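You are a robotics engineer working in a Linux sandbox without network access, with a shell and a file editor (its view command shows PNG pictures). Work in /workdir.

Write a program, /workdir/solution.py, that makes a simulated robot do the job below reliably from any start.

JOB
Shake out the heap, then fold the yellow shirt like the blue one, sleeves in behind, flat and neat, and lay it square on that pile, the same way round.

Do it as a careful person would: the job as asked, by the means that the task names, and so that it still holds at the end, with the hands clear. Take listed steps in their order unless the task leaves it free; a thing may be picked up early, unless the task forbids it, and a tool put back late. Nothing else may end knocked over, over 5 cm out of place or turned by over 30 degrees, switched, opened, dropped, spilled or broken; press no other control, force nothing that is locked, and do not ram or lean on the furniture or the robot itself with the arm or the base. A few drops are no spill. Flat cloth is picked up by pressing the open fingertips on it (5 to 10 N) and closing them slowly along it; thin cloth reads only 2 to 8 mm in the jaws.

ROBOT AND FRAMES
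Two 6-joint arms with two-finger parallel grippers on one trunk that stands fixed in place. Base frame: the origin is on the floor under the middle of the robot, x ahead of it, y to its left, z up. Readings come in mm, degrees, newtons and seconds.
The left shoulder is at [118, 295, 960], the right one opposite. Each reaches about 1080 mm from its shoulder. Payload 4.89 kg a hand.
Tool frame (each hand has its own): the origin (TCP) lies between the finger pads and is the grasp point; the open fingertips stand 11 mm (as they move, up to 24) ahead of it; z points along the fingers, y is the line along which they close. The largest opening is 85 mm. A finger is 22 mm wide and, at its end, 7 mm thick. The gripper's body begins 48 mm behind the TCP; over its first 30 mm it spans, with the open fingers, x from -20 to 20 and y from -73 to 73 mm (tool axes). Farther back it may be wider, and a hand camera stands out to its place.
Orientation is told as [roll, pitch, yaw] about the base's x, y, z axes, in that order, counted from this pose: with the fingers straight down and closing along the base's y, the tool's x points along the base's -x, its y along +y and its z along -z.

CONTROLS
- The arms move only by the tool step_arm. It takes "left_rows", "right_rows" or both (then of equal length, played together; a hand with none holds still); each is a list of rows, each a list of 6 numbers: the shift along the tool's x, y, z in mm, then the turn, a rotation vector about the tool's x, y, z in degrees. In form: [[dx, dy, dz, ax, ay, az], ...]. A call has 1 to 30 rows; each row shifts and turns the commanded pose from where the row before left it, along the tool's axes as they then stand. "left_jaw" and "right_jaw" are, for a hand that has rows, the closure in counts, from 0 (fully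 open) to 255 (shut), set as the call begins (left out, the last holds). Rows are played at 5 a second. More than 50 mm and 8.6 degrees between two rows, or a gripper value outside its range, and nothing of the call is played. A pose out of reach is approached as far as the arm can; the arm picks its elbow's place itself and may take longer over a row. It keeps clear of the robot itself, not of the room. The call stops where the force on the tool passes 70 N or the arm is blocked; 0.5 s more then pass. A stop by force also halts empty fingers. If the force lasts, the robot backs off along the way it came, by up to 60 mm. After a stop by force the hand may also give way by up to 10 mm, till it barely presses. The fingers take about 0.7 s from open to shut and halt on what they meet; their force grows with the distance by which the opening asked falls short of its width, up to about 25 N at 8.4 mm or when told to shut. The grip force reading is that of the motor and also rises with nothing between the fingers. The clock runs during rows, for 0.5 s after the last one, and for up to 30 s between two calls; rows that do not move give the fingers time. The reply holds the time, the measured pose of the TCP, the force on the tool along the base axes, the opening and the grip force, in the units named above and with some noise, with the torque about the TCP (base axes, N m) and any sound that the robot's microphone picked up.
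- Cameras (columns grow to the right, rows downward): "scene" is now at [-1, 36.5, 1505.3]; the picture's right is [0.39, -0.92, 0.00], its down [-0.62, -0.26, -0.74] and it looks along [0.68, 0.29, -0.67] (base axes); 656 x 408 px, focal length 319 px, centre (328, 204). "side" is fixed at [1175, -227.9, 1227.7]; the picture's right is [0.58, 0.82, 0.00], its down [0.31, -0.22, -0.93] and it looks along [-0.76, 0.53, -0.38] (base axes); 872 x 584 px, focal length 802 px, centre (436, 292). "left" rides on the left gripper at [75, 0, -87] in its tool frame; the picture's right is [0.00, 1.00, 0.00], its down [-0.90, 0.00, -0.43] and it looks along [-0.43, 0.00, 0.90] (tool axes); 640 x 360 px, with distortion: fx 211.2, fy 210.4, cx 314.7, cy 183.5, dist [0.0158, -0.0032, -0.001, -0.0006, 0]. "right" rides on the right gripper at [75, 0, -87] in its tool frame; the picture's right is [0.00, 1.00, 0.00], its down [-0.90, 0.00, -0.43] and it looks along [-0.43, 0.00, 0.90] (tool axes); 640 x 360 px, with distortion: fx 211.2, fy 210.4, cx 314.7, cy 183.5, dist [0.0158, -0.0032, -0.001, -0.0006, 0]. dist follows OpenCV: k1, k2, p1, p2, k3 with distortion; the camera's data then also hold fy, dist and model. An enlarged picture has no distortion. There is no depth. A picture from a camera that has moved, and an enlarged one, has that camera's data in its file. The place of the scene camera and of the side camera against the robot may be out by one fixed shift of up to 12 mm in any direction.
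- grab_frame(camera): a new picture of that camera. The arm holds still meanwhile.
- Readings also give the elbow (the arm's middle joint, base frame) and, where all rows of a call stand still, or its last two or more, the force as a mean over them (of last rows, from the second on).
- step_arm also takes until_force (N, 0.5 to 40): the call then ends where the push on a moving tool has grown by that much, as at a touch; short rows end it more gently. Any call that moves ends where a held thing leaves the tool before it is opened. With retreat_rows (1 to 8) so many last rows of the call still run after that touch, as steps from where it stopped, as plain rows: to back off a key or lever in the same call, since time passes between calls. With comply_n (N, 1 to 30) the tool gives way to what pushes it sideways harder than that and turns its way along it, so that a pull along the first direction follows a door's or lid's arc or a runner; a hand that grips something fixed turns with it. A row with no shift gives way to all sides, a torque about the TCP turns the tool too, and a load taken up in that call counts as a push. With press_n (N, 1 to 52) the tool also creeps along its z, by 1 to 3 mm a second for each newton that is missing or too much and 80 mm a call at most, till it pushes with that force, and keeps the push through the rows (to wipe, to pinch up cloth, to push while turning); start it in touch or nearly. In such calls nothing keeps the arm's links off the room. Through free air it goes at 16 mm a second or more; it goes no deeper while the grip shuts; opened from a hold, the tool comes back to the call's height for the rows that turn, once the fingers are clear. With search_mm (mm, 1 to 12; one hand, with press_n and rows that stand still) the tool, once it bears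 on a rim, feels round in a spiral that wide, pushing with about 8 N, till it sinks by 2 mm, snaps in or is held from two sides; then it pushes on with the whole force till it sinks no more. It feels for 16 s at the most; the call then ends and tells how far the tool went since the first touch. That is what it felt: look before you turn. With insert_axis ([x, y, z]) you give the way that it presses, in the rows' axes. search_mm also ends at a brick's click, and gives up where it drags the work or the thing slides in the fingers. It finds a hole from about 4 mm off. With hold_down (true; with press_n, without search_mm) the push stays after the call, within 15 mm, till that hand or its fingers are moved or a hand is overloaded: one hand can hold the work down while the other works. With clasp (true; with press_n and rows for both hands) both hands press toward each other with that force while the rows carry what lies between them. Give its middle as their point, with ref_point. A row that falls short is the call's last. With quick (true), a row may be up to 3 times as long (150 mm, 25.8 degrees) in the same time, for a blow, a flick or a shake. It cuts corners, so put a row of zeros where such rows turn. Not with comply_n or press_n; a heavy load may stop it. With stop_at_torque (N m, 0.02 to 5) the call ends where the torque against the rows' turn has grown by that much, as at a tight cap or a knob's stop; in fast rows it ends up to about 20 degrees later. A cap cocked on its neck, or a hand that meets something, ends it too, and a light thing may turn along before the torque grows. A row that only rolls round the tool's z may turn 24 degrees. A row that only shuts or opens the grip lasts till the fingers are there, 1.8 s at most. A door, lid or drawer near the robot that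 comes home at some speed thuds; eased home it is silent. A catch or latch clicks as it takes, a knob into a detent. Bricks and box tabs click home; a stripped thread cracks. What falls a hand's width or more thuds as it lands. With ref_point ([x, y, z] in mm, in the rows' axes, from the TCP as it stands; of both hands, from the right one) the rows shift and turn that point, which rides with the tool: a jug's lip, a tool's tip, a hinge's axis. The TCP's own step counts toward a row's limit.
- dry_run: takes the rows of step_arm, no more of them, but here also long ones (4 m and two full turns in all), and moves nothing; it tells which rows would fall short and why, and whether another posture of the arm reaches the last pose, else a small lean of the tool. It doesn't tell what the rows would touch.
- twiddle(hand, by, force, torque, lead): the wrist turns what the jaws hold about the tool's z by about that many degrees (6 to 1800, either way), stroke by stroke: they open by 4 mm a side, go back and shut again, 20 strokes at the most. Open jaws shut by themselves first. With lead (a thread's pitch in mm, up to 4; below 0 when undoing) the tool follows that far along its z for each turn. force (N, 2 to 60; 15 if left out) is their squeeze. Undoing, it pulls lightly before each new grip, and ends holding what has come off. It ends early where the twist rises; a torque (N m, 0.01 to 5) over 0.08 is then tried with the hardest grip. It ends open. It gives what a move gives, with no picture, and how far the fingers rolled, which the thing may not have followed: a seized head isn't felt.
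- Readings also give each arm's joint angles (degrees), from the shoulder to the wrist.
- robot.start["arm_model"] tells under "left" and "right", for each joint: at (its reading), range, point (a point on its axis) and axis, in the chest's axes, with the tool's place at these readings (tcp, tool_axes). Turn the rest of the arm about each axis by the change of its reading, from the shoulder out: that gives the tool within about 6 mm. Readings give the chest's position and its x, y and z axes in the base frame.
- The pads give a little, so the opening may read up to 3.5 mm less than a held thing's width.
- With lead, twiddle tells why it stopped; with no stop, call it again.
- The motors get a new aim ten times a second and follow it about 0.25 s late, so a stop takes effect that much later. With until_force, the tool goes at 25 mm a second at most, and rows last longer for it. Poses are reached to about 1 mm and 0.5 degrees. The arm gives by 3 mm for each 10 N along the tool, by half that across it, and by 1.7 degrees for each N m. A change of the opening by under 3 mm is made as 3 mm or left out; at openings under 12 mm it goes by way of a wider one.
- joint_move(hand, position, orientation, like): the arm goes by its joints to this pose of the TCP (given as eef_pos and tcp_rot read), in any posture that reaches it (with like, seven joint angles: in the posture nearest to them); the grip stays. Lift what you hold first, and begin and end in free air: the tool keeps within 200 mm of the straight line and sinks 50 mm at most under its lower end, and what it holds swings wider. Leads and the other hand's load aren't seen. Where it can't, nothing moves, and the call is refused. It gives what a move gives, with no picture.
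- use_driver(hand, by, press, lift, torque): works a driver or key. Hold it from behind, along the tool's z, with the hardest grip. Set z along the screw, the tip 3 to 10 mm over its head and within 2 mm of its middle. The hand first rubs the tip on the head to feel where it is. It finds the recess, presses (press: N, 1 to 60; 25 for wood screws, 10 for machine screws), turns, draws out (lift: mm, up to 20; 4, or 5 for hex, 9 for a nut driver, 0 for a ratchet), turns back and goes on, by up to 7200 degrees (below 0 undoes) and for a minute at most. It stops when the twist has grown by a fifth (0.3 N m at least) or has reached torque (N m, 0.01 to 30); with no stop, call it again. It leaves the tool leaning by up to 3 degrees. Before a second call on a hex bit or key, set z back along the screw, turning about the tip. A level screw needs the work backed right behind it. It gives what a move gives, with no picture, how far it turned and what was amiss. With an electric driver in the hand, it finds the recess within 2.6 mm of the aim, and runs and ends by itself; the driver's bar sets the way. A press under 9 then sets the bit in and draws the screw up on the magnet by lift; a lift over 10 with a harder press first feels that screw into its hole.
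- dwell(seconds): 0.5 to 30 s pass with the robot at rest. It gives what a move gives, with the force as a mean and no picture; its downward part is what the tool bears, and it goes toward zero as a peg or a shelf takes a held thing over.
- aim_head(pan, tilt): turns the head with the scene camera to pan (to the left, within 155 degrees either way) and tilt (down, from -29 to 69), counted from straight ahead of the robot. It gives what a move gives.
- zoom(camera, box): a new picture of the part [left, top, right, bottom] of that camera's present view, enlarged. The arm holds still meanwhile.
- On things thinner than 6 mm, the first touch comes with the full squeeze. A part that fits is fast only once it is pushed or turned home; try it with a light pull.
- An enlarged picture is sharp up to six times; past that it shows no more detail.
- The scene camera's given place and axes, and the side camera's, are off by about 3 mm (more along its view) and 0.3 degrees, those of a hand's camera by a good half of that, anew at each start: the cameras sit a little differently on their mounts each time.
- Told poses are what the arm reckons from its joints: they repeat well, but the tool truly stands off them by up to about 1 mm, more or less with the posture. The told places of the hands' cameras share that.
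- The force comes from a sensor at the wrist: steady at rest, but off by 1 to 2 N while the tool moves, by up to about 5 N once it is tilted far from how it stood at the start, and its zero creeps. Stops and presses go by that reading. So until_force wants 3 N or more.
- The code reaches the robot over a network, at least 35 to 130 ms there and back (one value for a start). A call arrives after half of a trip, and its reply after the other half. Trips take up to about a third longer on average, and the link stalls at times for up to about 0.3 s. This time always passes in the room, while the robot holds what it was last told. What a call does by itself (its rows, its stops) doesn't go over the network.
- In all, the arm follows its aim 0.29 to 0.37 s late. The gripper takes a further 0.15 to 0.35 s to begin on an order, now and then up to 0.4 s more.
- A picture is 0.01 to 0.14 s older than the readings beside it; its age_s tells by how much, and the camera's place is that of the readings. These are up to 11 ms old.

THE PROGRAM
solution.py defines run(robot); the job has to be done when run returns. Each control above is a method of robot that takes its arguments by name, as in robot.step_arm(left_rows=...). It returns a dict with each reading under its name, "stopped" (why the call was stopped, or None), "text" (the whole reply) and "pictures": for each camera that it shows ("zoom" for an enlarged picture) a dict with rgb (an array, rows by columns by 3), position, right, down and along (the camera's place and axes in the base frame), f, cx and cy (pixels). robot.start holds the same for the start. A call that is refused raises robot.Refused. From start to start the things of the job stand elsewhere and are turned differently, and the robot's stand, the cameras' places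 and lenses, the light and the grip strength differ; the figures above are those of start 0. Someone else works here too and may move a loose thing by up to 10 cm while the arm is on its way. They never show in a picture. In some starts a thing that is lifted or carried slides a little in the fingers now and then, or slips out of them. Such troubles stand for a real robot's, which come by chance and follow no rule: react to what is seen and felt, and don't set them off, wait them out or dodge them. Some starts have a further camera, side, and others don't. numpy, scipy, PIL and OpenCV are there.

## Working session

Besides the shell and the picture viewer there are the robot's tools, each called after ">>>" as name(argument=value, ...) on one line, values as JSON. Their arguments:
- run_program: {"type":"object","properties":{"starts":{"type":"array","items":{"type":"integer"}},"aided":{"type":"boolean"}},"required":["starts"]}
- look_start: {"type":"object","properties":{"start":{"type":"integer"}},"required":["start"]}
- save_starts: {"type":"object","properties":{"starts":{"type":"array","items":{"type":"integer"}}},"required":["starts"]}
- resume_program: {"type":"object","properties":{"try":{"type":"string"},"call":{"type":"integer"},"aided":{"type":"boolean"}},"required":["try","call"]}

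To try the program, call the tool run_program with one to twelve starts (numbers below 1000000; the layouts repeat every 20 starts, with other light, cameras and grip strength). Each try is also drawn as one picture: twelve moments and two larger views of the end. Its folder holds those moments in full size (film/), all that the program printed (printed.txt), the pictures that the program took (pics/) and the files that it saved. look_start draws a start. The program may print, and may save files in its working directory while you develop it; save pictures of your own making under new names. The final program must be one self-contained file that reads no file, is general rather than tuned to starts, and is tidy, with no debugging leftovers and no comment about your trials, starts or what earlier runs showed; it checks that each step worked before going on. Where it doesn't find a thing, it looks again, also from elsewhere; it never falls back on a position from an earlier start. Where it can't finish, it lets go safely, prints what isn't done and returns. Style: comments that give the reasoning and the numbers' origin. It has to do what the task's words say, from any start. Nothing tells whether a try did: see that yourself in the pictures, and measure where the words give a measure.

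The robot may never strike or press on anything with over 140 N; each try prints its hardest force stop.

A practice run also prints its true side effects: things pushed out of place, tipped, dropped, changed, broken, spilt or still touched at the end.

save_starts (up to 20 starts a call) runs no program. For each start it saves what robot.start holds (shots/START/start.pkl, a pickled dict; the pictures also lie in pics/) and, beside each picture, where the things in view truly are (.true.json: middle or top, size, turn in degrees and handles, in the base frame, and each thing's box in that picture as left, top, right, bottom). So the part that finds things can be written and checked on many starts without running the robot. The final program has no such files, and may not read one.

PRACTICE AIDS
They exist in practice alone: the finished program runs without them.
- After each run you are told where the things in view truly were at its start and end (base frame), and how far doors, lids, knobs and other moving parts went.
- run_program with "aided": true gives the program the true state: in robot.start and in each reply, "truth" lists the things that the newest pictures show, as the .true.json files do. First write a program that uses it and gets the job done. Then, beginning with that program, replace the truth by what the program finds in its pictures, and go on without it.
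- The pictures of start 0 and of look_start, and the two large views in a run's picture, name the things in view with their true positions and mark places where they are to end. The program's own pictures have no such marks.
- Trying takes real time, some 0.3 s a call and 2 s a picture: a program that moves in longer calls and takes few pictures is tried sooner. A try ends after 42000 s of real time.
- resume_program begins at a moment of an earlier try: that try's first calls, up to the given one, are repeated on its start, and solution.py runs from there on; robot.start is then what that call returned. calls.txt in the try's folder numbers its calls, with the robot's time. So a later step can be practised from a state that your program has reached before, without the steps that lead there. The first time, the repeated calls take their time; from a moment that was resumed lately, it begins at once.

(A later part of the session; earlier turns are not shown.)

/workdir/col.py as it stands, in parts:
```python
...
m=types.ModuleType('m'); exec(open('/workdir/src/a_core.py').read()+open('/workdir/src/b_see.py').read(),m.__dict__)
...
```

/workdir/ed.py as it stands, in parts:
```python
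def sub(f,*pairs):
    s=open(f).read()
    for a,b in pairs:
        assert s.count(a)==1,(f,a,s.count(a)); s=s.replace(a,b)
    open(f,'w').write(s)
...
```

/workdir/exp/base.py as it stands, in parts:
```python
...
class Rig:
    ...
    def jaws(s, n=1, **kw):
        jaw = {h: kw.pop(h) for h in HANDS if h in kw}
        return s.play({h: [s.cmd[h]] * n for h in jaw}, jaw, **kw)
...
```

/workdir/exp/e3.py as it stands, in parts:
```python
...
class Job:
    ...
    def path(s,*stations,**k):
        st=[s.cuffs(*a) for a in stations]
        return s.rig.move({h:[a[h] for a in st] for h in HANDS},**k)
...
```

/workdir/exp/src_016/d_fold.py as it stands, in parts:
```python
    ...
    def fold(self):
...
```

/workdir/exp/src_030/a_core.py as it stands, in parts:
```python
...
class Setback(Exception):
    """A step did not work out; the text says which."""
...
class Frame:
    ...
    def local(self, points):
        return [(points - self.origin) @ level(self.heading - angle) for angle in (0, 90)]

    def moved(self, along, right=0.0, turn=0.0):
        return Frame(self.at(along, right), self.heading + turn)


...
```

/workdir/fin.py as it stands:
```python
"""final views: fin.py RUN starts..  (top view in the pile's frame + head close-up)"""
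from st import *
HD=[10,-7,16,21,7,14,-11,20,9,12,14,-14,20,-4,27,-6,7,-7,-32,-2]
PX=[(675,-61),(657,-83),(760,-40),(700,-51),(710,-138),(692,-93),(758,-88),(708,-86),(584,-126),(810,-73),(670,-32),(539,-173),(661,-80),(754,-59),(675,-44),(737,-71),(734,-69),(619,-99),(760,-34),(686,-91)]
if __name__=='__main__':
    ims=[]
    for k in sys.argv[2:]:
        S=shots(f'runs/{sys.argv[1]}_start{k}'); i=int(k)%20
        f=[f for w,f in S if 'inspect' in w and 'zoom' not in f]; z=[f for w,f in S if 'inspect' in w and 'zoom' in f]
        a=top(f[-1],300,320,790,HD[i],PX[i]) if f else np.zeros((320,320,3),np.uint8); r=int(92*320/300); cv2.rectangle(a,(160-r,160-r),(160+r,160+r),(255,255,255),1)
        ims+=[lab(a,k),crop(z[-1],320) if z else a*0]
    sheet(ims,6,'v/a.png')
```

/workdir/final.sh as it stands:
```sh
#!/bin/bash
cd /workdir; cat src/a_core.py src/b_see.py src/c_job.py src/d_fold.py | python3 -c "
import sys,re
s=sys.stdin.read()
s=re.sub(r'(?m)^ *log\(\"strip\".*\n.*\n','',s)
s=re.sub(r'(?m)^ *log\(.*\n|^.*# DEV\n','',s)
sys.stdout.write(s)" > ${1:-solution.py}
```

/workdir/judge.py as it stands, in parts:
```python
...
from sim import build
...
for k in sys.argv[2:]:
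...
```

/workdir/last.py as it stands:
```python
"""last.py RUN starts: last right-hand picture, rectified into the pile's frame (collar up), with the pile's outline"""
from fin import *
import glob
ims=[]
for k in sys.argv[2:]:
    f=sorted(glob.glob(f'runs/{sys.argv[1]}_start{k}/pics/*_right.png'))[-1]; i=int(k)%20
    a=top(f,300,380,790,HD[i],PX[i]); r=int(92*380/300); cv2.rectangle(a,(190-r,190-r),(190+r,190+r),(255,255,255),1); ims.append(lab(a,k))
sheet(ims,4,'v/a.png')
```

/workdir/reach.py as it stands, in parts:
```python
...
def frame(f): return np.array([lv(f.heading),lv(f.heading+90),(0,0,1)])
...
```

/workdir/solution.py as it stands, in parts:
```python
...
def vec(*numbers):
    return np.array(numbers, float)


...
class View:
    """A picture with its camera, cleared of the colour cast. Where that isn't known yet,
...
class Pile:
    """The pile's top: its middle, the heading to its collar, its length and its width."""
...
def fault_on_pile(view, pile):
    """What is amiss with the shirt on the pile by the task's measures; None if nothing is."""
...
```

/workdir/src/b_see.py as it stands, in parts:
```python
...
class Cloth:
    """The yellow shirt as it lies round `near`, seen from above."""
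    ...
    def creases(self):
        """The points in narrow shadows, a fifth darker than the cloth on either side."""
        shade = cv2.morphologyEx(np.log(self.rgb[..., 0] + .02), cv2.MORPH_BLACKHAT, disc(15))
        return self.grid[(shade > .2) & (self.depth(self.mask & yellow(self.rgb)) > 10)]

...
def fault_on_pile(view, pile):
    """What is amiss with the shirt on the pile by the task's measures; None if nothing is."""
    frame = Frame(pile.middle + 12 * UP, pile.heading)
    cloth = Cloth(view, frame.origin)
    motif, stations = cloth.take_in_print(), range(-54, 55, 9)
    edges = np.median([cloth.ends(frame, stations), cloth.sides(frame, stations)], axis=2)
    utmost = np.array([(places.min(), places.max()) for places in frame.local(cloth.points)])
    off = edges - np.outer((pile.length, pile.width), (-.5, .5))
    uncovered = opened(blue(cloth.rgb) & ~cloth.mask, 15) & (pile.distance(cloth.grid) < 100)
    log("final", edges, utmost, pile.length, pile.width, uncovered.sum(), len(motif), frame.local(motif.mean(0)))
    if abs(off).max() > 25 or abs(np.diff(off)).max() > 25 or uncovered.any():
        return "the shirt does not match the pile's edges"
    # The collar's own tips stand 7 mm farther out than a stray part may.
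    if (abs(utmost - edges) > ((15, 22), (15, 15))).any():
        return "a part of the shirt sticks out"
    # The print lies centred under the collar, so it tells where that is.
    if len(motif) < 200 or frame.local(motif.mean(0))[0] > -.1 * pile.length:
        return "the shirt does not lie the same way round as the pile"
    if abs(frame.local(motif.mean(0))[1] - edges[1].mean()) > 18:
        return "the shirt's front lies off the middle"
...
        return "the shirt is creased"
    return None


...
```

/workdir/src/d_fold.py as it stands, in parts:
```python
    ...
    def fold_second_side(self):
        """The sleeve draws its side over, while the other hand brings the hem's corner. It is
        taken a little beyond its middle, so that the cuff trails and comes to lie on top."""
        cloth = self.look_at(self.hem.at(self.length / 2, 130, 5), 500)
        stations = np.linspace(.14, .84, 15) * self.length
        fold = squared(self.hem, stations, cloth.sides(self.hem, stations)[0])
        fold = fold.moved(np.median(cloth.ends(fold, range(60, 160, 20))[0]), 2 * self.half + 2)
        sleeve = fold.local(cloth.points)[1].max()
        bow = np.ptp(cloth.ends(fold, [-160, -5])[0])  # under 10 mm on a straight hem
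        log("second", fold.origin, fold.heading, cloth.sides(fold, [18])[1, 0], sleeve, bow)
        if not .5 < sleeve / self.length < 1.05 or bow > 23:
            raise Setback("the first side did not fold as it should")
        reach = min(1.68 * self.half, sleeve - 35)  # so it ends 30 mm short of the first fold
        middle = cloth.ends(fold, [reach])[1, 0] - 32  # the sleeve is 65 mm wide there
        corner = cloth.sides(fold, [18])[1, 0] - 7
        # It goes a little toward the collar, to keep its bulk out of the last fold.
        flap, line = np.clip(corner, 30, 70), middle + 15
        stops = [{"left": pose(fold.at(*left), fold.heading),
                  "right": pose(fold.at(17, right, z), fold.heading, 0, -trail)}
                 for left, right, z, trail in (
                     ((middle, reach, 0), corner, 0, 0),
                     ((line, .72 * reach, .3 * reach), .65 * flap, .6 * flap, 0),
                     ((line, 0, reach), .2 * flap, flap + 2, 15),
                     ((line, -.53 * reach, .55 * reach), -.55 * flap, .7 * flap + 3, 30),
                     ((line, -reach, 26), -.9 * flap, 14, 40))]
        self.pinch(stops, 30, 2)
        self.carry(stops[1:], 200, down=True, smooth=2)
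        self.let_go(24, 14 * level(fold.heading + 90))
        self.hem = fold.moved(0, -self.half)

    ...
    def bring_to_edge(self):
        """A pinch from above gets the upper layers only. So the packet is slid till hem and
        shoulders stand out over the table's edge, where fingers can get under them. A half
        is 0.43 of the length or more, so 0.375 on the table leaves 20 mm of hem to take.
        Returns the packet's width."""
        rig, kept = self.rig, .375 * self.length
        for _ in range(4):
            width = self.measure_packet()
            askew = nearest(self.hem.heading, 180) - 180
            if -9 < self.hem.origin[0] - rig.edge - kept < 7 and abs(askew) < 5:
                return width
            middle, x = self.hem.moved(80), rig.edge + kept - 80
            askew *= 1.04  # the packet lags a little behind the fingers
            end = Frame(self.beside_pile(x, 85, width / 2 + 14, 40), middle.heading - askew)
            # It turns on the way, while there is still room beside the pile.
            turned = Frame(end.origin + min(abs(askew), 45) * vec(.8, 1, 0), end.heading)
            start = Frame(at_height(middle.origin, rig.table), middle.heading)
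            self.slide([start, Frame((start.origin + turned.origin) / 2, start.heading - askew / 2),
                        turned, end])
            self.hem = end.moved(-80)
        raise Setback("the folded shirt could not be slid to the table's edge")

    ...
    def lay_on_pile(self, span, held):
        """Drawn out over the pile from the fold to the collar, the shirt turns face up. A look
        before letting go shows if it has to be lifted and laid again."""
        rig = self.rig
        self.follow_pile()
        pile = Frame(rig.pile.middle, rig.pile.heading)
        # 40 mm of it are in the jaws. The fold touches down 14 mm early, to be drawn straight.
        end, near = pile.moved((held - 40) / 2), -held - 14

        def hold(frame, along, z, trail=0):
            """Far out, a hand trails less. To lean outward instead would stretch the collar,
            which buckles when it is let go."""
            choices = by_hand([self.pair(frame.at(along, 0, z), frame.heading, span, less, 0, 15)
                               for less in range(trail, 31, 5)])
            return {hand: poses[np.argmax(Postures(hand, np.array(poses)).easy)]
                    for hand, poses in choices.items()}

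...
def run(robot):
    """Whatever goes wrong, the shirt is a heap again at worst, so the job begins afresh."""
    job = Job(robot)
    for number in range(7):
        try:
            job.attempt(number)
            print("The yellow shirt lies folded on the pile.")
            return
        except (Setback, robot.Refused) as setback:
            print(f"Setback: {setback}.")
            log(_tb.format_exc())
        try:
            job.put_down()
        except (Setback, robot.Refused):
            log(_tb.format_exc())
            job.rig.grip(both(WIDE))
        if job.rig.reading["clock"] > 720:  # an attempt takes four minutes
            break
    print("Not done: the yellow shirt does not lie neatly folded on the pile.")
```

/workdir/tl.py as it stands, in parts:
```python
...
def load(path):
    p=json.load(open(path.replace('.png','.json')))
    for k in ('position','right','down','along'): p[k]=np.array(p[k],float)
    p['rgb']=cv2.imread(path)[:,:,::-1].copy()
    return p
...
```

```bash
cd /workdir; export OMP_NUM_THREADS=1; python3 - <<'E'
from ed import *
sub('src/b_see.py',
('''    # The collar throws shadows of its own. Below it, 260 mm2 are a crease 50 mm long.
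    if np.sum(frame.local(cloth.creases())[0] < pile.length / 6) * Cloth.STEP ** 2 > 260:
        return "the shirt is creased"
''','''    # A flat collar throws up to 700 mm2 of shadow. Below it, 260 mm2 are a crease 50 mm long.
    on_chest = frame.local(cloth.creases())[0] < pile.length / 6
    if len(on_chest) > 850 / Cloth.STEP ** 2 or on_chest.sum() > 260 / Cloth.STEP ** 2:
        return "the shirt is creased"
'''))
sub('src/d_fold.py',
('''        sleeve = fold.local(cloth.points)[1].max()
''','''        longest, sleeve = np.max(fold.local(cloth.points), axis=1)
'''),
('''sleeve, bow)
''','''sleeve, bow, longest)
'''),
('''            raise Setback("the first side did not fold as it should")
''','''            raise Setback("the first side did not fold as it should")
        if longest / 2 > self.rig.pile.length + 15:  # too long for the pile when folded in half
            raise Setback("the first sleeve sticks out past the collar")
'''),
('''        is 0.43 of the length or more, so 0.375 on the table leaves 20 mm of hem to take.
        Returns the packet's width."""
        rig, kept = self.rig, .375 * self.length
''','''        is 0.43 of the length or more, so 0.39 on the table leaves 14 mm of hem to take; a
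        longer overhang would droop and be doubled under. Returns the packet's width."""
        rig, kept = self.rig, .39 * self.length
'''),
('''        # 40 mm of it are in the jaws. The fold touches down 14 mm early, to be drawn straight.
        end, near = pile.moved((held - 40) / 2), -held - 14
''','''        # The fold ends just inside the near edge. It touches down 14 mm early, to be drawn straight.
        end, near = pile.moved(held - pile.length / 2 + 4), -held - 14
'''),
('''"clock"] > 720:''','''"clock"] > 960:'''))
sub('src/d_fold.py',('''        # The fold ends just inside the near edge. It touches down 14 mm early, to be drawn straight.
        end, near = pile.moved(held - pile.length / 2 + 4), -held - 14
''','''        # The fold ends 4 mm inside the edge. It touches down 14 mm early, to be drawn straight.
        end, near = pile.moved(held - rig.pile.length / 2 + 4), -held - 14
'''))
E
./mk.sh 40000 src/a_core.py src/b_see.py src/c_job.py src/d_fold.py; for s in 1 2; do python3 reach.py seed=$s | tail -22 | cut -c1-110 | grep -vc " ok "; done; python3 reach.py seed=3 | cut -c1-150 | tail -4; cat judge.py | head -20; grep -n "clamp" runs/027_start2016/log.txt | cut -c1-60,150-330
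```

```text
0
0
16 ok 212.8 cpu 1.5
17 ok 203.2 cpu 1.9
18 ok 204.2 cpu 1.8
19 ok 203.2 cpu 1.6
"""the program's own final check on saved pictures: judge.py RUN starts"""
from fin import *
from sim import build
S=build('src/a_core.py','src/b_see.py','src/c_job.py','src/d_fold.py'); S._LOG[0]=sys.stdout
for k in sys.argv[2:]:
    i=int(k)%20
    for f in [f for w,f in shots(f'runs/{sys.argv[1]}_start{k}') if 'inspect' in w and 'zoom' not in f]:
        print(k,end=' '); r=S.fault_on_pile(S.View(load(f)),S.Pile(S.vec(*PX[i],781),HD[i],183,184))
        if r: print('   ',r)
142:clamp 40 9 0 122.61 146.17
143:#120 attempt>fold_and_stack>lift_packet>clamp>go step 7 , 6, 84] F[-0.7, 0.8, 0.0] w85.2 | r [566, 47, 840] [-41, -7, 96] F[1.3, -1.4, -2.0] w85.2 
144:#121 attempt>fold_and_stack>lift_packet>clamp step 4 {} 790] [-41, -7, 96] F[1.4, -1.4, -1.5] w85.2 
145:#122 attempt>fold_and_stack>lift_packet>clamp step 6 {}  727] [-40, -7, 96] F[0.8, -1.3, -1.8] w85.2 
146:#123 attempt>fold_and_stack>lift_packet>clamp step 4 {}  772] [-40, -7, 96] F[1.3, -0.9, -1.7] w85.2 
147:#124 attempt>fold_and_stack>lift_packet>clamp step 3 {'l 1.4, 0.0] w56.4 | r [475, 46, 770] [-41, -7, 96] F[1.6, -0.6, -1.7] w56.0 
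148:#125 attempt>fold_and_stack>lift_packet>clamp step 3 {'l5, 0.6, -0.2] w28.4 | r [464, 46, 764] [-41, -7, 96] F[1.7, -1.8, -1.3] w28.0 
149:#126 attempt>fold_and_stack>lift_packet>clamp step 4 {'l, 0.9, 3.1] w4.8 | r [461, 47, 758] [-41, -7, 96] F[1.7, -0.8, 0.6] w3.6 
```

```bash
cd /workdir; export OMP_NUM_THREADS=1; ./final.sh; awk 'length>100{print FILENAME": "FNR}' solution.py; grep -c "log(\"" solution.py; python3 - <<'E'
import sys; sys.path.insert(0,'/workdir')
from col import *
m.log=lambda*a:None
for r,ks in (('027',(2001,2002,2005,2006,2009,2011,2012,2013,2014,2016,2017,2019)),('030',(3000,3003,3004,3007,3008,3009,3010,3011,3015,3018,3029,3006))):
    for k in ks:
        F=[f for f in sorted(glob.glob(f'runs/{r}_start{k}/pics/*_right.png')) if '/000_' not in f]; i=k%20
        print(k,m.fault_on_pile(m.View(load(F[-1]),m.View(load(F[0])).cast),m.Pile(m.vec(*PX[i],781),HD[i],181,177)),end='; ')
E
diff <(cat exp/src_030/{a_core,b_see,c_job,d_fold}.py) <(cat src/{a_core,b_see,c_job,d_fold}.py); rm -rf exp/src_031; cp -r src exp/src_031
```

```text
0
2001 None; 2002 None; 2005 None; 2006 None; 2009 None; 2011 None; 2012 None; 2013 None; 2014 None; 2016 None; 2017 None; 2019 None; 3000 the shirt is creased; 3003 None; 3004 None; 3007 None; 3008 None; 3009 None; 3010 None; 3011 None; 3015 None; 3018 None; 3029 None; 3006 None; 680,681c680,682
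<     # The collar throws shadows of its own. Below it, 260 mm2 are a crease 50 mm long.
<     if np.sum(frame.local(cloth.creases())[0] < pile.length / 6) * Cloth.STEP ** 2 > 260:
---
>     # A flat collar throws up to 700 mm2 of shadow. Below it, 260 mm2 are a crease 50 mm long.
>     on_chest = frame.local(cloth.creases())[0] < pile.length / 6
>     if len(on_chest) > 850 / Cloth.STEP ** 2 or on_chest.sum() > 260 / Cloth.STEP ** 2:
708c709,710
<     """Whether a hand's own camera shows cloth in the last 18 mm before its palm."""
---
>     """Whether a hand's own camera shows cloth in the last 12 mm before its palm. A sleeve
>     fills a fifth of the width between the open knuckles, or more."""
710,711c712,713
<     grid = plane(hand[:3], along, across, np.arange(-70., -52), np.arange(-15., 16))
<     return yellow(view.colours(grid)).mean() > .25
---
>     grid = plane(hand[:3], along, across, np.arange(-70., -58), np.arange(-38., 39))
>     return yellow(view.colours(grid)).mean() > .1
1354c1356
<         sleeve = fold.local(cloth.points)[1].max()
---
>         longest, sleeve = np.max(fold.local(cloth.points), axis=1)
1356c1358
<         log("second", fold.origin, fold.heading, cloth.sides(fold, [18])[1, 0], sleeve, bow)
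---
>         log("second", fold.origin, fold.heading, cloth.sides(fold, [18])[1, 0], sleeve, bow, longest)
1358a1361,1362
>         if longest / 2 > self.rig.pile.length + 15:  # too long for the pile when folded in half
>             raise Setback("the first sleeve sticks out past the collar")
1493,1495c1497,1499
<         is 0.43 of the length or more, so 0.375 on the table leaves 20 mm of hem to take.
<         Returns the packet's width."""
<         rig, kept = self.rig, .375 * self.length
---
>         is 0.43 of the length or more, so 0.39 on the table leaves 14 mm of hem to take; a
>         longer overhang would droop and be doubled under. Returns the packet's width."""
>         rig, kept = self.rig, .39 * self.length
1580,1581c1584,1585
<         # 40 mm of it are in the jaws. The fold touches down 14 mm early, to be drawn straight.
<         end, near = pile.moved((held - 40) / 2), -held - 14
---
>         # The fold ends 4 mm inside the edge. It touches down 14 mm early, to be drawn straight.
>         end, near = pile.moved(held - rig.pile.length / 2 + 4), -held - 14
1679c1683
<         if job.rig.reading["clock"] > 720:  # an attempt takes four minutes
---
>         if job.rig.reading["clock"] > 960:  # an attempt takes four minutes
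```

>>> run_program(starts=[4011,4031,4051,4000,4001,4002,4005,4007,4009,4012,4014,4017])

```text
start 4011: the program ran to its end; ended at 232 s after 134 calls; force stops 0; side effects: none; picture: runs/031_start4011/film.png
truly, at the start (base frame, mm): yellow shirt middle [814.0, -187.0, 754.0], its own corners (two of the hem, then the upper outer ends) [[716.0, -180.0, 735.0], [894.0, -94.0, 733.0], [855.0, -160.0, 739.0], [822.0, -241.0, 733.0]], the middle of its top edge [786.0, -123.0, 731.0], 20% lying open; china cabinet left door middle [675.0, -708.0, 1127.0], turned to 0.0 degrees (shut 0.0, open 100.0); china cabinet right door middle [251.0, -708.0, 1127.0], turned to 0.0 degrees (shut 0.0, open 100.0); folded blue shirt middle [539.0, -173.0, 768.0], turned -104.0 degrees; coffee cup middle [546.0, -783.0, 825.0], turned -177.0 degrees; folded white shirt middle [531.0, -177.0, 743.0], turned -107.0 degrees; coffee cup middle [681.0, -783.0, 825.0], turned -177.0 degrees
truly, at the end (base frame, mm): yellow shirt middle [527.0, -158.0, 794.0], its own corners (two of the hem, then the upper outer ends) [[505.0, -86.0, 793.0], [509.0, -117.0, 791.0], [594.0, -205.0, 786.0], [612.0, -149.0, 788.0]], the middle of its top edge [635.0, -181.0, 780.0], 24% lying open; folded blue shirt middle [539.0, -173.0, 768.0], turned -104.0 degrees; folded white shirt middle [531.0, -177.0, 743.0], turned -107.0 degrees
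truly, parts that move: china cabinet left door turns from 0 (shut) to 100 (open) degrees: 0 at the start, 0 to 0 on the way, 0 at the end; china cabinet right door turns from 0 (shut) to 100 (open) degrees: 0 at the start, 0 to 0 on the way, 0 at the end
The yellow shirt lies folded on the pile.

start 4031: the program ran to its end; ended at 269 s after 158 calls; force stops 0; side effects: none; picture: runs/031_start4031/film.png
truly, at the start (base frame, mm): yellow shirt middle [814.0, -187.0, 754.0], its own corners (two of the hem, then the upper outer ends) [[716.0, -180.0, 735.0], [894.0, -94.0, 733.0], [855.0, -160.0, 739.0], [822.0, -241.0, 733.0]], the middle of its top edge [786.0, -123.0, 731.0], 20% lying open; china cabinet left door middle [675.0, -708.0, 1127.0], turned to 0.0 degrees (shut 0.0, open 100.0); folded blue shirt middle [539.0, -173.0, 768.0], turned -104.0 degrees; folded white shirt middle [531.0, -177.0, 743.0], turned -107.0 degrees; coffee cup middle [546.0, -783.0, 825.0], turned -177.0 degrees; coffee cup middle [681.0, -783.0, 825.0], turned -177.0 degrees; coffee cup middle [812.0, -783.0, 825.0], turned -177.0 degrees; china cabinet right door middle [251.0, -708.0, 1127.0], turned to 0.0 degrees (shut 0.0, open 100.0)
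truly, at the end (base frame, mm): yellow shirt middle [521.0, -166.0, 793.0], its own corners (two of the hem, then the upper outer ends) [[501.0, -133.0, 785.0], [514.0, -97.0, 800.0], [577.0, -209.0, 786.0], [603.0, -122.0, 789.0]], the middle of its top edge [620.0, -197.0, 789.0], 24% lying open; folded blue shirt middle [539.0, -173.0, 768.0], turned -104.0 degrees; folded white shirt middle [531.0, -177.0, 743.0], turned -107.0 degrees
truly, parts that move: china cabinet left door turns from 0 (shut) to 100 (open) degrees: 0 at the start, 0 to 0 on the way, 0 at the end; china cabinet right door turns from 0 (shut) to 100 (open) degrees: 0 at the start, 0 to 0 on the way, 0 at the end
The yellow shirt lies folded on the pile.

start 4051: the program ran to its end; ended at 258 s after 150 calls; force stops 0; side effects: none; picture: runs/031_start4051/film.png
truly, at the start (base frame, mm): yellow shirt middle [814.0, -187.0, 754.0], its own corners (two of the hem, then the upper outer ends) [[716.0, -180.0, 735.0], [894.0, -94.0, 733.0], [855.0, -160.0, 739.0], [822.0, -241.0, 733.0]], the middle of its top edge [786.0, -123.0, 731.0], 20% lying open; china cabinet left door middle [675.0, -708.0, 1127.0], turned to 0.0 degrees (shut 0.0, open 100.0); folded blue shirt middle [539.0, -173.0, 768.0], turned -104.0 degrees; folded white shirt middle [531.0, -177.0, 743.0], turned -107.0 degrees; china cabinet right door middle [251.0, -708.0, 1127.0], turned to 0.0 degrees (shut 0.0, open 100.0)
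truly, at the end (base frame, mm): yellow shirt middle [523.0, -155.0, 794.0], its own corners (two of the hem, then the upper outer ends) [[521.0, -96.0, 795.0], [515.0, -84.0, 791.0], [579.0, -196.0, 787.0], [613.0, -139.0, 790.0]], the middle of its top edge [623.0, -199.0, 783.0], 24% lying open; folded blue shirt middle [539.0, -173.0, 768.0], turned -104.0 degrees; folded white shirt middle [531.0, -177.0, 743.0], turned -107.0 degrees
truly, parts that move: china cabinet left door turns from 0 (shut) to 100 (open) degrees: 0 at the start, 0 to 0 on the way, 0 at the end; china cabinet right door turns from 0 (shut) to 100 (open) degrees: 0 at the start, 0 to 0 on the way, 0 at the end
The yellow shirt lies folded on the pile.

start 4000: the program ran to its end; ended at 236 s after 134 calls; force stops 0; side effects: none; picture: runs/031_start4000/film.png
truly, at the start (base frame, mm): yellow shirt middle [749.0, 329.0, 753.0], its own corners (two of the hem, then the upper outer ends) [[662.0, 290.0, 732.0], [660.0, 359.0, 733.0], [748.0, 403.0, 743.0], [812.0, 296.0, 735.0]], the middle of its top edge [771.0, 384.0, 732.0], 20% lying open; folded blue shirt middle [675.0, -61.0, 768.0], turned -80.0 degrees; folded white shirt middle [668.0, -57.0, 743.0], turned -82.0 degrees
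truly, at the end (base frame, mm): yellow shirt middle [660.0, -62.0, 794.0], its own corners (two of the hem, then the upper outer ends) [[605.0, 7.0, 803.0], [638.0, -20.0, 799.0], [729.0, -81.0, 786.0], [731.0, -32.0, 786.0]], the middle of its top edge [772.0, -67.0, 784.0], 24% lying open; folded blue shirt middle [675.0, -61.0, 768.0], turned -80.0 degrees; china cabinet right door middle [401.0, -608.0, 1127.0], turned to 0.0 degrees (shut 0.0, open 100.0); folded white shirt middle [668.0, -57.0, 743.0], turned -82.0 degrees
truly, parts that move: china cabinet right door turns from 0 (shut) to 100 (open) degrees: 0 at the start, 0 to 0 on the way, 0 at the end
The yellow shirt lies folded on the pile.

start 4001: the program ran to its end; ended at 349 s after 193 calls; force stops 0; side effects: none; picture: runs/031_start4001/film.png
truly, at the start (base frame, mm): yellow shirt middle [694.0, 342.0, 754.0], its own corners (two of the hem, then the upper outer ends) [[681.0, 246.0, 735.0], [606.0, 428.0, 733.0], [670.0, 385.0, 738.0], [749.0, 348.0, 733.0]], the middle of its top edge [628.0, 318.0, 731.0], 20% lying open; folded blue shirt middle [657.0, -83.0, 768.0], turned -97.0 degrees; folded white shirt middle [652.0, -87.0, 743.0], turned -100.0 degrees
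truly, at the end (base frame, mm): yellow shirt middle [636.0, -73.0, 795.0], its own corners (two of the hem, then the upper outer ends) [[610.0, -7.0, 795.0], [620.0, -37.0, 790.0], [697.0, -120.0, 787.0], [716.0, -64.0, 789.0]], the middle of its top edge [736.0, -81.0, 790.0], 22% lying open; folded blue shirt middle [657.0, -83.0, 768.0], turned -97.0 degrees; china cabinet right door middle [351.0, -608.0, 1127.0], turned to 0.0 degrees (shut 0.0, open 100.0); folded white shirt middle [652.0, -87.0, 743.0], turned -100.0 degrees
truly, parts that move: china cabinet right door turns from 0 (shut) to 100 (open) degrees: 0 at the start, 0 to 0 on the way, 0 at the end; china cabinet left door turns from 0 (shut) to 100 (open) degrees: 0 at the start, 0 to 0 on the way, 0 at the end
Setback: a hand was stopped on its way.
The yellow shirt lies folded on the pile.

start 4002: the program ran to its end; ended at 244 s after 137 calls; force stops 0; side effects: none; picture: runs/031_start4002/film.png
truly, at the start (base frame, mm): yellow shirt middle [694.0, 342.0, 754.0], its own corners (two of the hem, then the upper outer ends) [[681.0, 246.0, 735.0], [606.0, 428.0, 733.0], [670.0, 385.0, 738.0], [749.0, 348.0, 733.0]], the middle of its top edge [628.0, 318.0, 731.0], 20% lying open; folded blue shirt middle [760.0, -40.0, 768.0], turned -74.0 degrees; folded white shirt middle [754.0, -33.0, 743.0], turned -77.0 degrees
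truly, at the end (base frame, mm): yellow shirt middle [736.0, -32.0, 794.0], its own corners (two of the hem, then the upper outer ends) [[675.0, 42.0, 778.0], [679.0, -18.0, 792.0], [819.0, -57.0, 788.0], [804.0, -2.0, 786.0]], the middle of its top edge [843.0, -3.0, 782.0], 24% lying open; china cabinet right door middle [351.0, -608.0, 1127.0], turned to 0.0 degrees (shut 0.0, open 100.0)
truly, parts that move: china cabinet right door turns from 0 (shut) to 100 (open) degrees: 0 at the start, 0 to 0 on the way, 0 at the end
The yellow shirt lies folded on the pile.

start 4005: the program ran to its end; ended at 247 s after 134 calls; force stops 0; side effects: none; picture: runs/031_start4005/film.png
truly, at the start (base frame, mm): yellow shirt middle [644.0, 292.0, 754.0], its own corners (two of the hem, then the upper outer ends) [[631.0, 196.0, 735.0], [556.0, 378.0, 733.0], [620.0, 335.0, 738.0], [699.0, 298.0, 733.0]], the middle of its top edge [578.0, 268.0, 731.0], 20% lying open; folded blue shirt middle [692.0, -93.0, 768.0], turned -76.0 degrees; folded white shirt middle [685.0, -86.0, 743.0], turned -78.0 degrees
truly, at the end (base frame, mm): yellow shirt middle [667.0, -86.0, 795.0], its own corners (two of the hem, then the upper outer ends) [[630.0, -18.0, 793.0], [625.0, -39.0, 791.0], [733.0, -103.0, 787.0], [735.0, -49.0, 787.0]], the middle of its top edge [768.0, -66.0, 786.0], 22% lying open; folded blue shirt middle [692.0, -93.0, 768.0], turned -76.0 degrees; folded white shirt middle [685.0, -86.0, 743.0], turned -78.0 degrees
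The yellow shirt lies folded on the pile.

start 4007: the program ran to its end; ended at 221 s after 136 calls; force stops 0; side effects: none; picture: runs/031_start4007/film.png
truly, at the start (base frame, mm): yellow shirt middle [756.0, 297.0, 754.0], its own corners (two of the hem, then the upper outer ends) [[769.0, 394.0, 735.0], [844.0, 212.0, 733.0], [781.0, 255.0, 738.0], [701.0, 292.0, 733.0]], the middle of its top edge [822.0, 321.0, 731.0], 20% lying open; folded blue shirt middle [708.0, -86.0, 768.0], turned -70.0 degrees; folded white shirt middle [702.0, -81.0, 743.0], turned -73.0 degrees
truly, at the end (base frame, mm): yellow shirt middle [682.0, -81.0, 794.0], its own corners (two of the hem, then the upper outer ends) [[621.0, -31.0, 799.0], [657.0, -76.0, 797.0], [756.0, -88.0, 786.0], [743.0, -35.0, 787.0]], the middle of its top edge [781.0, -46.0, 789.0], 23% lying open; folded blue shirt middle [708.0, -86.0, 768.0], turned -70.0 degrees; folded white shirt middle [702.0, -81.0, 743.0], turned -73.0 degrees
truly, parts that move: china cabinet right door turns from 0 (shut) to 100 (open) degrees: 0 at the start, 0 to 0 on the way, 0 at the end
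The yellow shirt lies folded on the pile.

start 4009: the program ran to its end; ended at 256 s after 152 calls; force stops 0; side effects: none; picture: runs/031_start4009/film.png
truly, at the start (base frame, mm): yellow shirt middle [751.0, 361.0, 753.0], its own corners (two of the hem, then the upper outer ends) [[838.0, 400.0, 732.0], [841.0, 331.0, 733.0], [752.0, 287.0, 743.0], [688.0, 394.0, 735.0]], the middle of its top edge [729.0, 306.0, 732.0], 20% lying open; folded blue shirt middle [813.0, -74.0, 768.0], turned -77.0 degrees; folded white shirt middle [806.0, -68.0, 743.0], turned -80.0 degrees
truly, at the end (base frame, mm): yellow shirt middle [805.0, -67.0, 794.0], its own corners (two of the hem, then the upper outer ends) [[774.0, -23.0, 792.0], [738.0, -42.0, 791.0], [891.0, -91.0, 788.0], [873.0, -14.0, 789.0]], the middle of its top edge [915.0, -58.0, 768.0], 24% lying open; china cabinet right door middle [401.0, -608.0, 1127.0], turned to 0.0 degrees (shut 0.0, open 100.0)
truly, parts that move: china cabinet right door turns from 0 (shut) to 100 (open) degrees: 0 at the start, 0 to 0 on the way, 0 at the end
The yellow shirt lies folded on the pile.

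start 4012: the program ran to its end; ended at 241 s after 140 calls; force stops 0; side effects: none; picture: runs/031_start4012/film.png
truly, at the start (base frame, mm): yellow shirt middle [651.0, 311.0, 753.0], its own corners (two of the hem, then the upper outer ends) [[738.0, 350.0, 732.0], [741.0, 281.0, 733.0], [652.0, 237.0, 743.0], [588.0, 344.0, 735.0]], the middle of its top edge [629.0, 256.0, 732.0], 20% lying open; folded blue shirt middle [661.0, -80.0, 768.0], turned -70.0 degrees; folded white shirt middle [655.0, -75.0, 743.0], turned -73.0 degrees
truly, at the end (base frame, mm): yellow shirt middle [638.0, -75.0, 795.0], its own corners (two of the hem, then the upper outer ends) [[579.0, -29.0, 790.0], [582.0, -95.0, 803.0], [715.0, -76.0, 786.0], [696.0, -20.0, 791.0]], the middle of its top edge [745.0, -39.0, 783.0], 23% lying open; folded blue shirt middle [661.0, -80.0, 768.0], turned -70.0 degrees; folded white shirt middle [655.0, -75.0, 743.0], turned -73.0 degrees
The yellow shirt lies folded on the pile.

start 4014: the program ran to its end; ended at 256 s after 145 calls; force stops 0; side effects: none; picture: runs/031_start4014/film.png
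truly, at the start (base frame, mm): yellow shirt middle [694.0, 342.0, 754.0], its own corners (two of the hem, then the upper outer ends) [[681.0, 246.0, 735.0], [606.0, 428.0, 733.0], [670.0, 385.0, 738.0], [749.0, 348.0, 733.0]], the middle of its top edge [628.0, 318.0, 731.0], 20% lying open; folded blue shirt middle [675.0, -44.0, 768.0], turned -63.0 degrees; folded white shirt middle [670.0, -42.0, 743.0], turned -66.0 degrees
truly, at the end (base frame, mm): yellow shirt middle [657.0, -46.0, 794.0], its own corners (two of the hem, then the upper outer ends) [[591.0, 0.0, 793.0], [590.0, -13.0, 792.0], [737.0, -39.0, 787.0], [714.0, 8.0, 786.0]], the middle of its top edge [758.0, 1.0, 778.0], 24% lying open; china cabinet right door middle [351.0, -608.0, 1127.0], turned to 0.0 degrees (shut 0.0, open 100.0); folded blue shirt middle [675.0, -44.0, 768.0], turned -63.0 degrees; folded white shirt middle [670.0, -42.0, 743.0], turned -66.0 degrees
truly, parts that move: china cabinet right door turns from 0 (shut) to 100 (open) degrees: 0 at the start, 0 to 0 on the way, 0 at the end
The yellow shirt lies folded on the pile.

start 4017: the program ran to its end; ended at 252 s after 137 calls; force stops 0; side effects: none; picture: runs/031_start4017/film.png
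truly, at the start (base frame, mm): yellow shirt middle [651.0, 311.0, 753.0], its own corners (two of the hem, then the upper outer ends) [[738.0, 350.0, 732.0], [741.0, 281.0, 733.0], [652.0, 237.0, 743.0], [588.0, 344.0, 735.0]], the middle of its top edge [629.0, 256.0, 732.0], 20% lying open; folded blue shirt middle [619.0, -98.0, 768.0], turned -97.0 degrees; folded white shirt middle [614.0, -103.0, 743.0], turned -99.0 degrees
truly, at the end (base frame, mm): yellow shirt middle [598.0, -82.0, 794.0], its own corners (two of the hem, then the upper outer ends) [[583.0, -20.0, 793.0], [560.0, -5.0, 792.0], [661.0, -124.0, 788.0], [688.0, -48.0, 789.0]], the middle of its top edge [707.0, -97.0, 783.0], 24% lying open; folded blue shirt middle [619.0, -98.0, 768.0], turned -97.0 degrees; folded white shirt middle [614.0, -103.0, 743.0], turned -99.0 degrees
The yellow shirt lies folded on the pile.
```

```bash
cd /workdir; export OMP_NUM_THREADS=1; S="4011 4031 4051 4000 4001 4002 4005 4007 4009 4012 4014 4017"; python3 meas.py 031 $S; python3 last.py 031 $S; cat runs/031_start4001/printed.txt; ls runs/031_start4001 runs/031_start4001/pics | grep -v json | tr '\n' ' '
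```

```text
4011    -86     91    -96     94    -87    103   -102     97      0      7     -2    -11    101     -9    105     56    104
4031    -85     87    -99     97    -87     96   -109    101     -1     13      3      9     85      9     92     80    504
4051    -89     88    -99     91    -90     96   -103     94     -0      4      3     -4     99     12     82      0    200
4000    -87     91    -89    102    -88    103    -90    104     -1      5     -2      6     85     18     79     36     28
4001    -89     85    -90     91    -91     89    -96     92     -2      4     -0     -6     95     -4     97      0    244
4002    -89     87    -97     90    -92     96   -106     92     -2     -5      1     -6    104     -6    100      0     24
4005    -92     80    -97     86    -96     87    -98     87     -4      2     -2     -7     95     -3     95      0    108
4007    -92     82    -99     85    -93     90   -105     87     -0      5      1     -2     92     -0     93      0    100
4009    -75     95    -96     95    -76    110    -98     99     -3      4     -4      7     87     -7    105      0      8
4012    -87     93    -97     85    -89     97   -100     89     -3      4     -3      3     85     -3     97      0     40
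4014    -84     93    -91     89    -87     99    -94     92     -2      3     -1      1     88     -0     92      0      0
4017    -97     83    -99     93    -99     89   -105     95     -3      7     -1     -1     94      1     98      0     80
       near    far   left  right   amin   amax   rmin   rmax   rotN   rotL   rotR  print   pr-R collar   co-R crease    crC
mean  -87.8   88.1  -95.8   91.5  -89.6   96.2 -100.6   94.1   -1.7    4.4   -0.6   -0.9   92.6    0.7   94.5   14.3  120.0
sd      5.1    4.7    3.6    4.8    5.4    6.5    5.3    5.1    1.2    3.9    2.1    5.9    6.4    8.0    7.6   26.4  136.2
Setback: a hand was stopped on its way.
The yellow shirt lies folded on the pile.
runs/031_start4001: calls.txt film film.png pics printed.txt solution.py  runs/031_start4001/pics: 000_left.png 000_right.png 000_scene.png 000_side.png 003_scene.png 005_left.png 008_scene.png 010_scene.png 020_right.png 021_zoom.png 026_right.png 027_zoom.png 028_zoom.png 031_scene.png 033_left.png 040_zoom.png 041_left.png 049_zoom.png 050_right.png 055_zoom.png 056_right.png 061_zoom.png 062_right.png 067_zoom.png 068_right.png 082_left.png 083_right.png 084_zoom.png 087_scene.png 089_left.png 096_zoom.png 097_left.png 104_zoom.png 105_right.png 111_zoom.png 112_zoom.png 117_left.png 118_right.png 120_left.png 121_zoom.png 127_zoom.png 133_left.png 134_zoom.png 140_zoom.png 147_left.png 148_zoom.png 161_left.png 162_zoom.png 171_left.png 172_zoom.png 178_right.png 183_left.png 184_zoom.png 192_left.png 193_zoom.png 195_right.png 196_zoom.png 207_zoom.png 208_zoom.png 211_zoom.png 214_zoom.png 225_right.png 
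```

View /workdir/v/a.png

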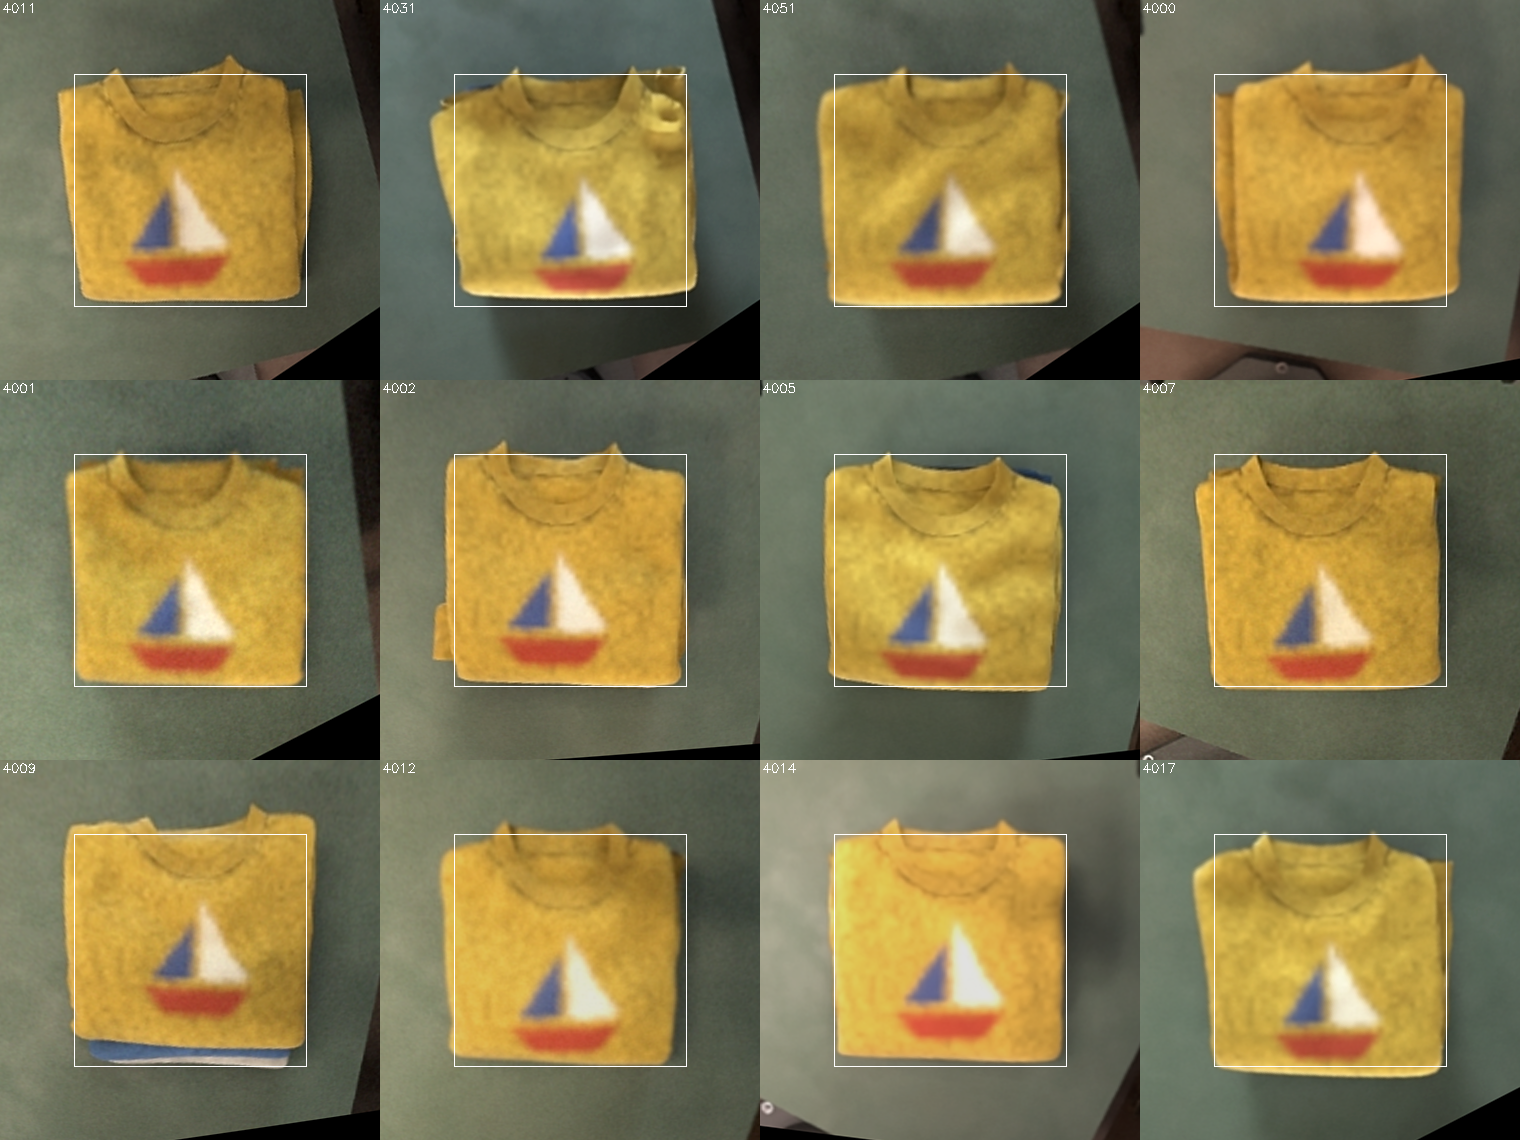

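```bash
cd /workdir; export OMP_NUM_THREADS=1; for s in 4009 4031 4002; do ls runs/031_start$s/pics | grep png | tail -22 | tr '\n' ' '; echo; done; sed -n 52,72p runs/031_start4001/calls.txt | tr '\n' ';'
```

```text
081_left.png 082_zoom.png 084_left.png 085_zoom.png 092_zoom.png 099_left.png 100_zoom.png 118_left.png 119_zoom.png 129_left.png 130_zoom.png 136_right.png 142_left.png 143_zoom.png 151_left.png 152_zoom.png 154_right.png 155_zoom.png 166_zoom.png 167_zoom.png 170_zoom.png 182_right.png 
085_left.png 086_zoom.png 089_left.png 090_zoom.png 096_zoom.png 104_left.png 105_zoom.png 123_left.png 124_zoom.png 134_left.png 135_zoom.png 141_right.png 147_left.png 148_zoom.png 156_left.png 157_zoom.png 159_right.png 160_zoom.png 170_zoom.png 171_zoom.png 175_zoom.png 186_right.png 
064_right.png 066_left.png 067_zoom.png 074_zoom.png 082_left.png 083_zoom.png 097_left.png 098_zoom.png 108_left.png 109_zoom.png 115_right.png 120_left.png 121_zoom.png 130_left.png 131_zoom.png 133_right.png 134_zoom.png 144_zoom.png 146_zoom.png 149_zoom.png 153_zoom.png 164_right.png 
52 82.8 s step_arm;53 89.5 s step_arm;54 91.4 s step_arm;55 91.4 s zoom;56 91.5 s grab_frame;57 92.8 s step_arm;58 99.5 s step_arm;59 102.0 s step_arm;60 103.9 s step_arm;61 105.2 s step_arm;62 107.5 s step_arm;63 109.6 s step_arm;64 112.8 s step_arm;65 114.5 s step_arm;66 116.9 s step_arm;67 116.9 s grab_frame;68 117.0 s grab_frame;69 117.0 s zoom;70 118.9 s step_arm;71 118.9 s grab_frame;72 121.5 s step_arm;
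```

```bash
cd /workdir && cmp solution.py runs/031_start4011/solution.py && echo same && wc solution.py && export OMP_NUM_THREADS=1 && python3 last.py 031 4011 4031 4051 4000 4001 4002 4005 4007 4009 4012 4014 4017; ls runs | tail -15
```

```text
same
 1665 10640 84810 solution.py
030_start3015
030_start3018
030_start3029
031_start4000
031_start4001
031_start4002
031_start4005
031_start4007
031_start4009
031_start4011
031_start4012
031_start4014
031_start4017
031_start4031
031_start4051
```

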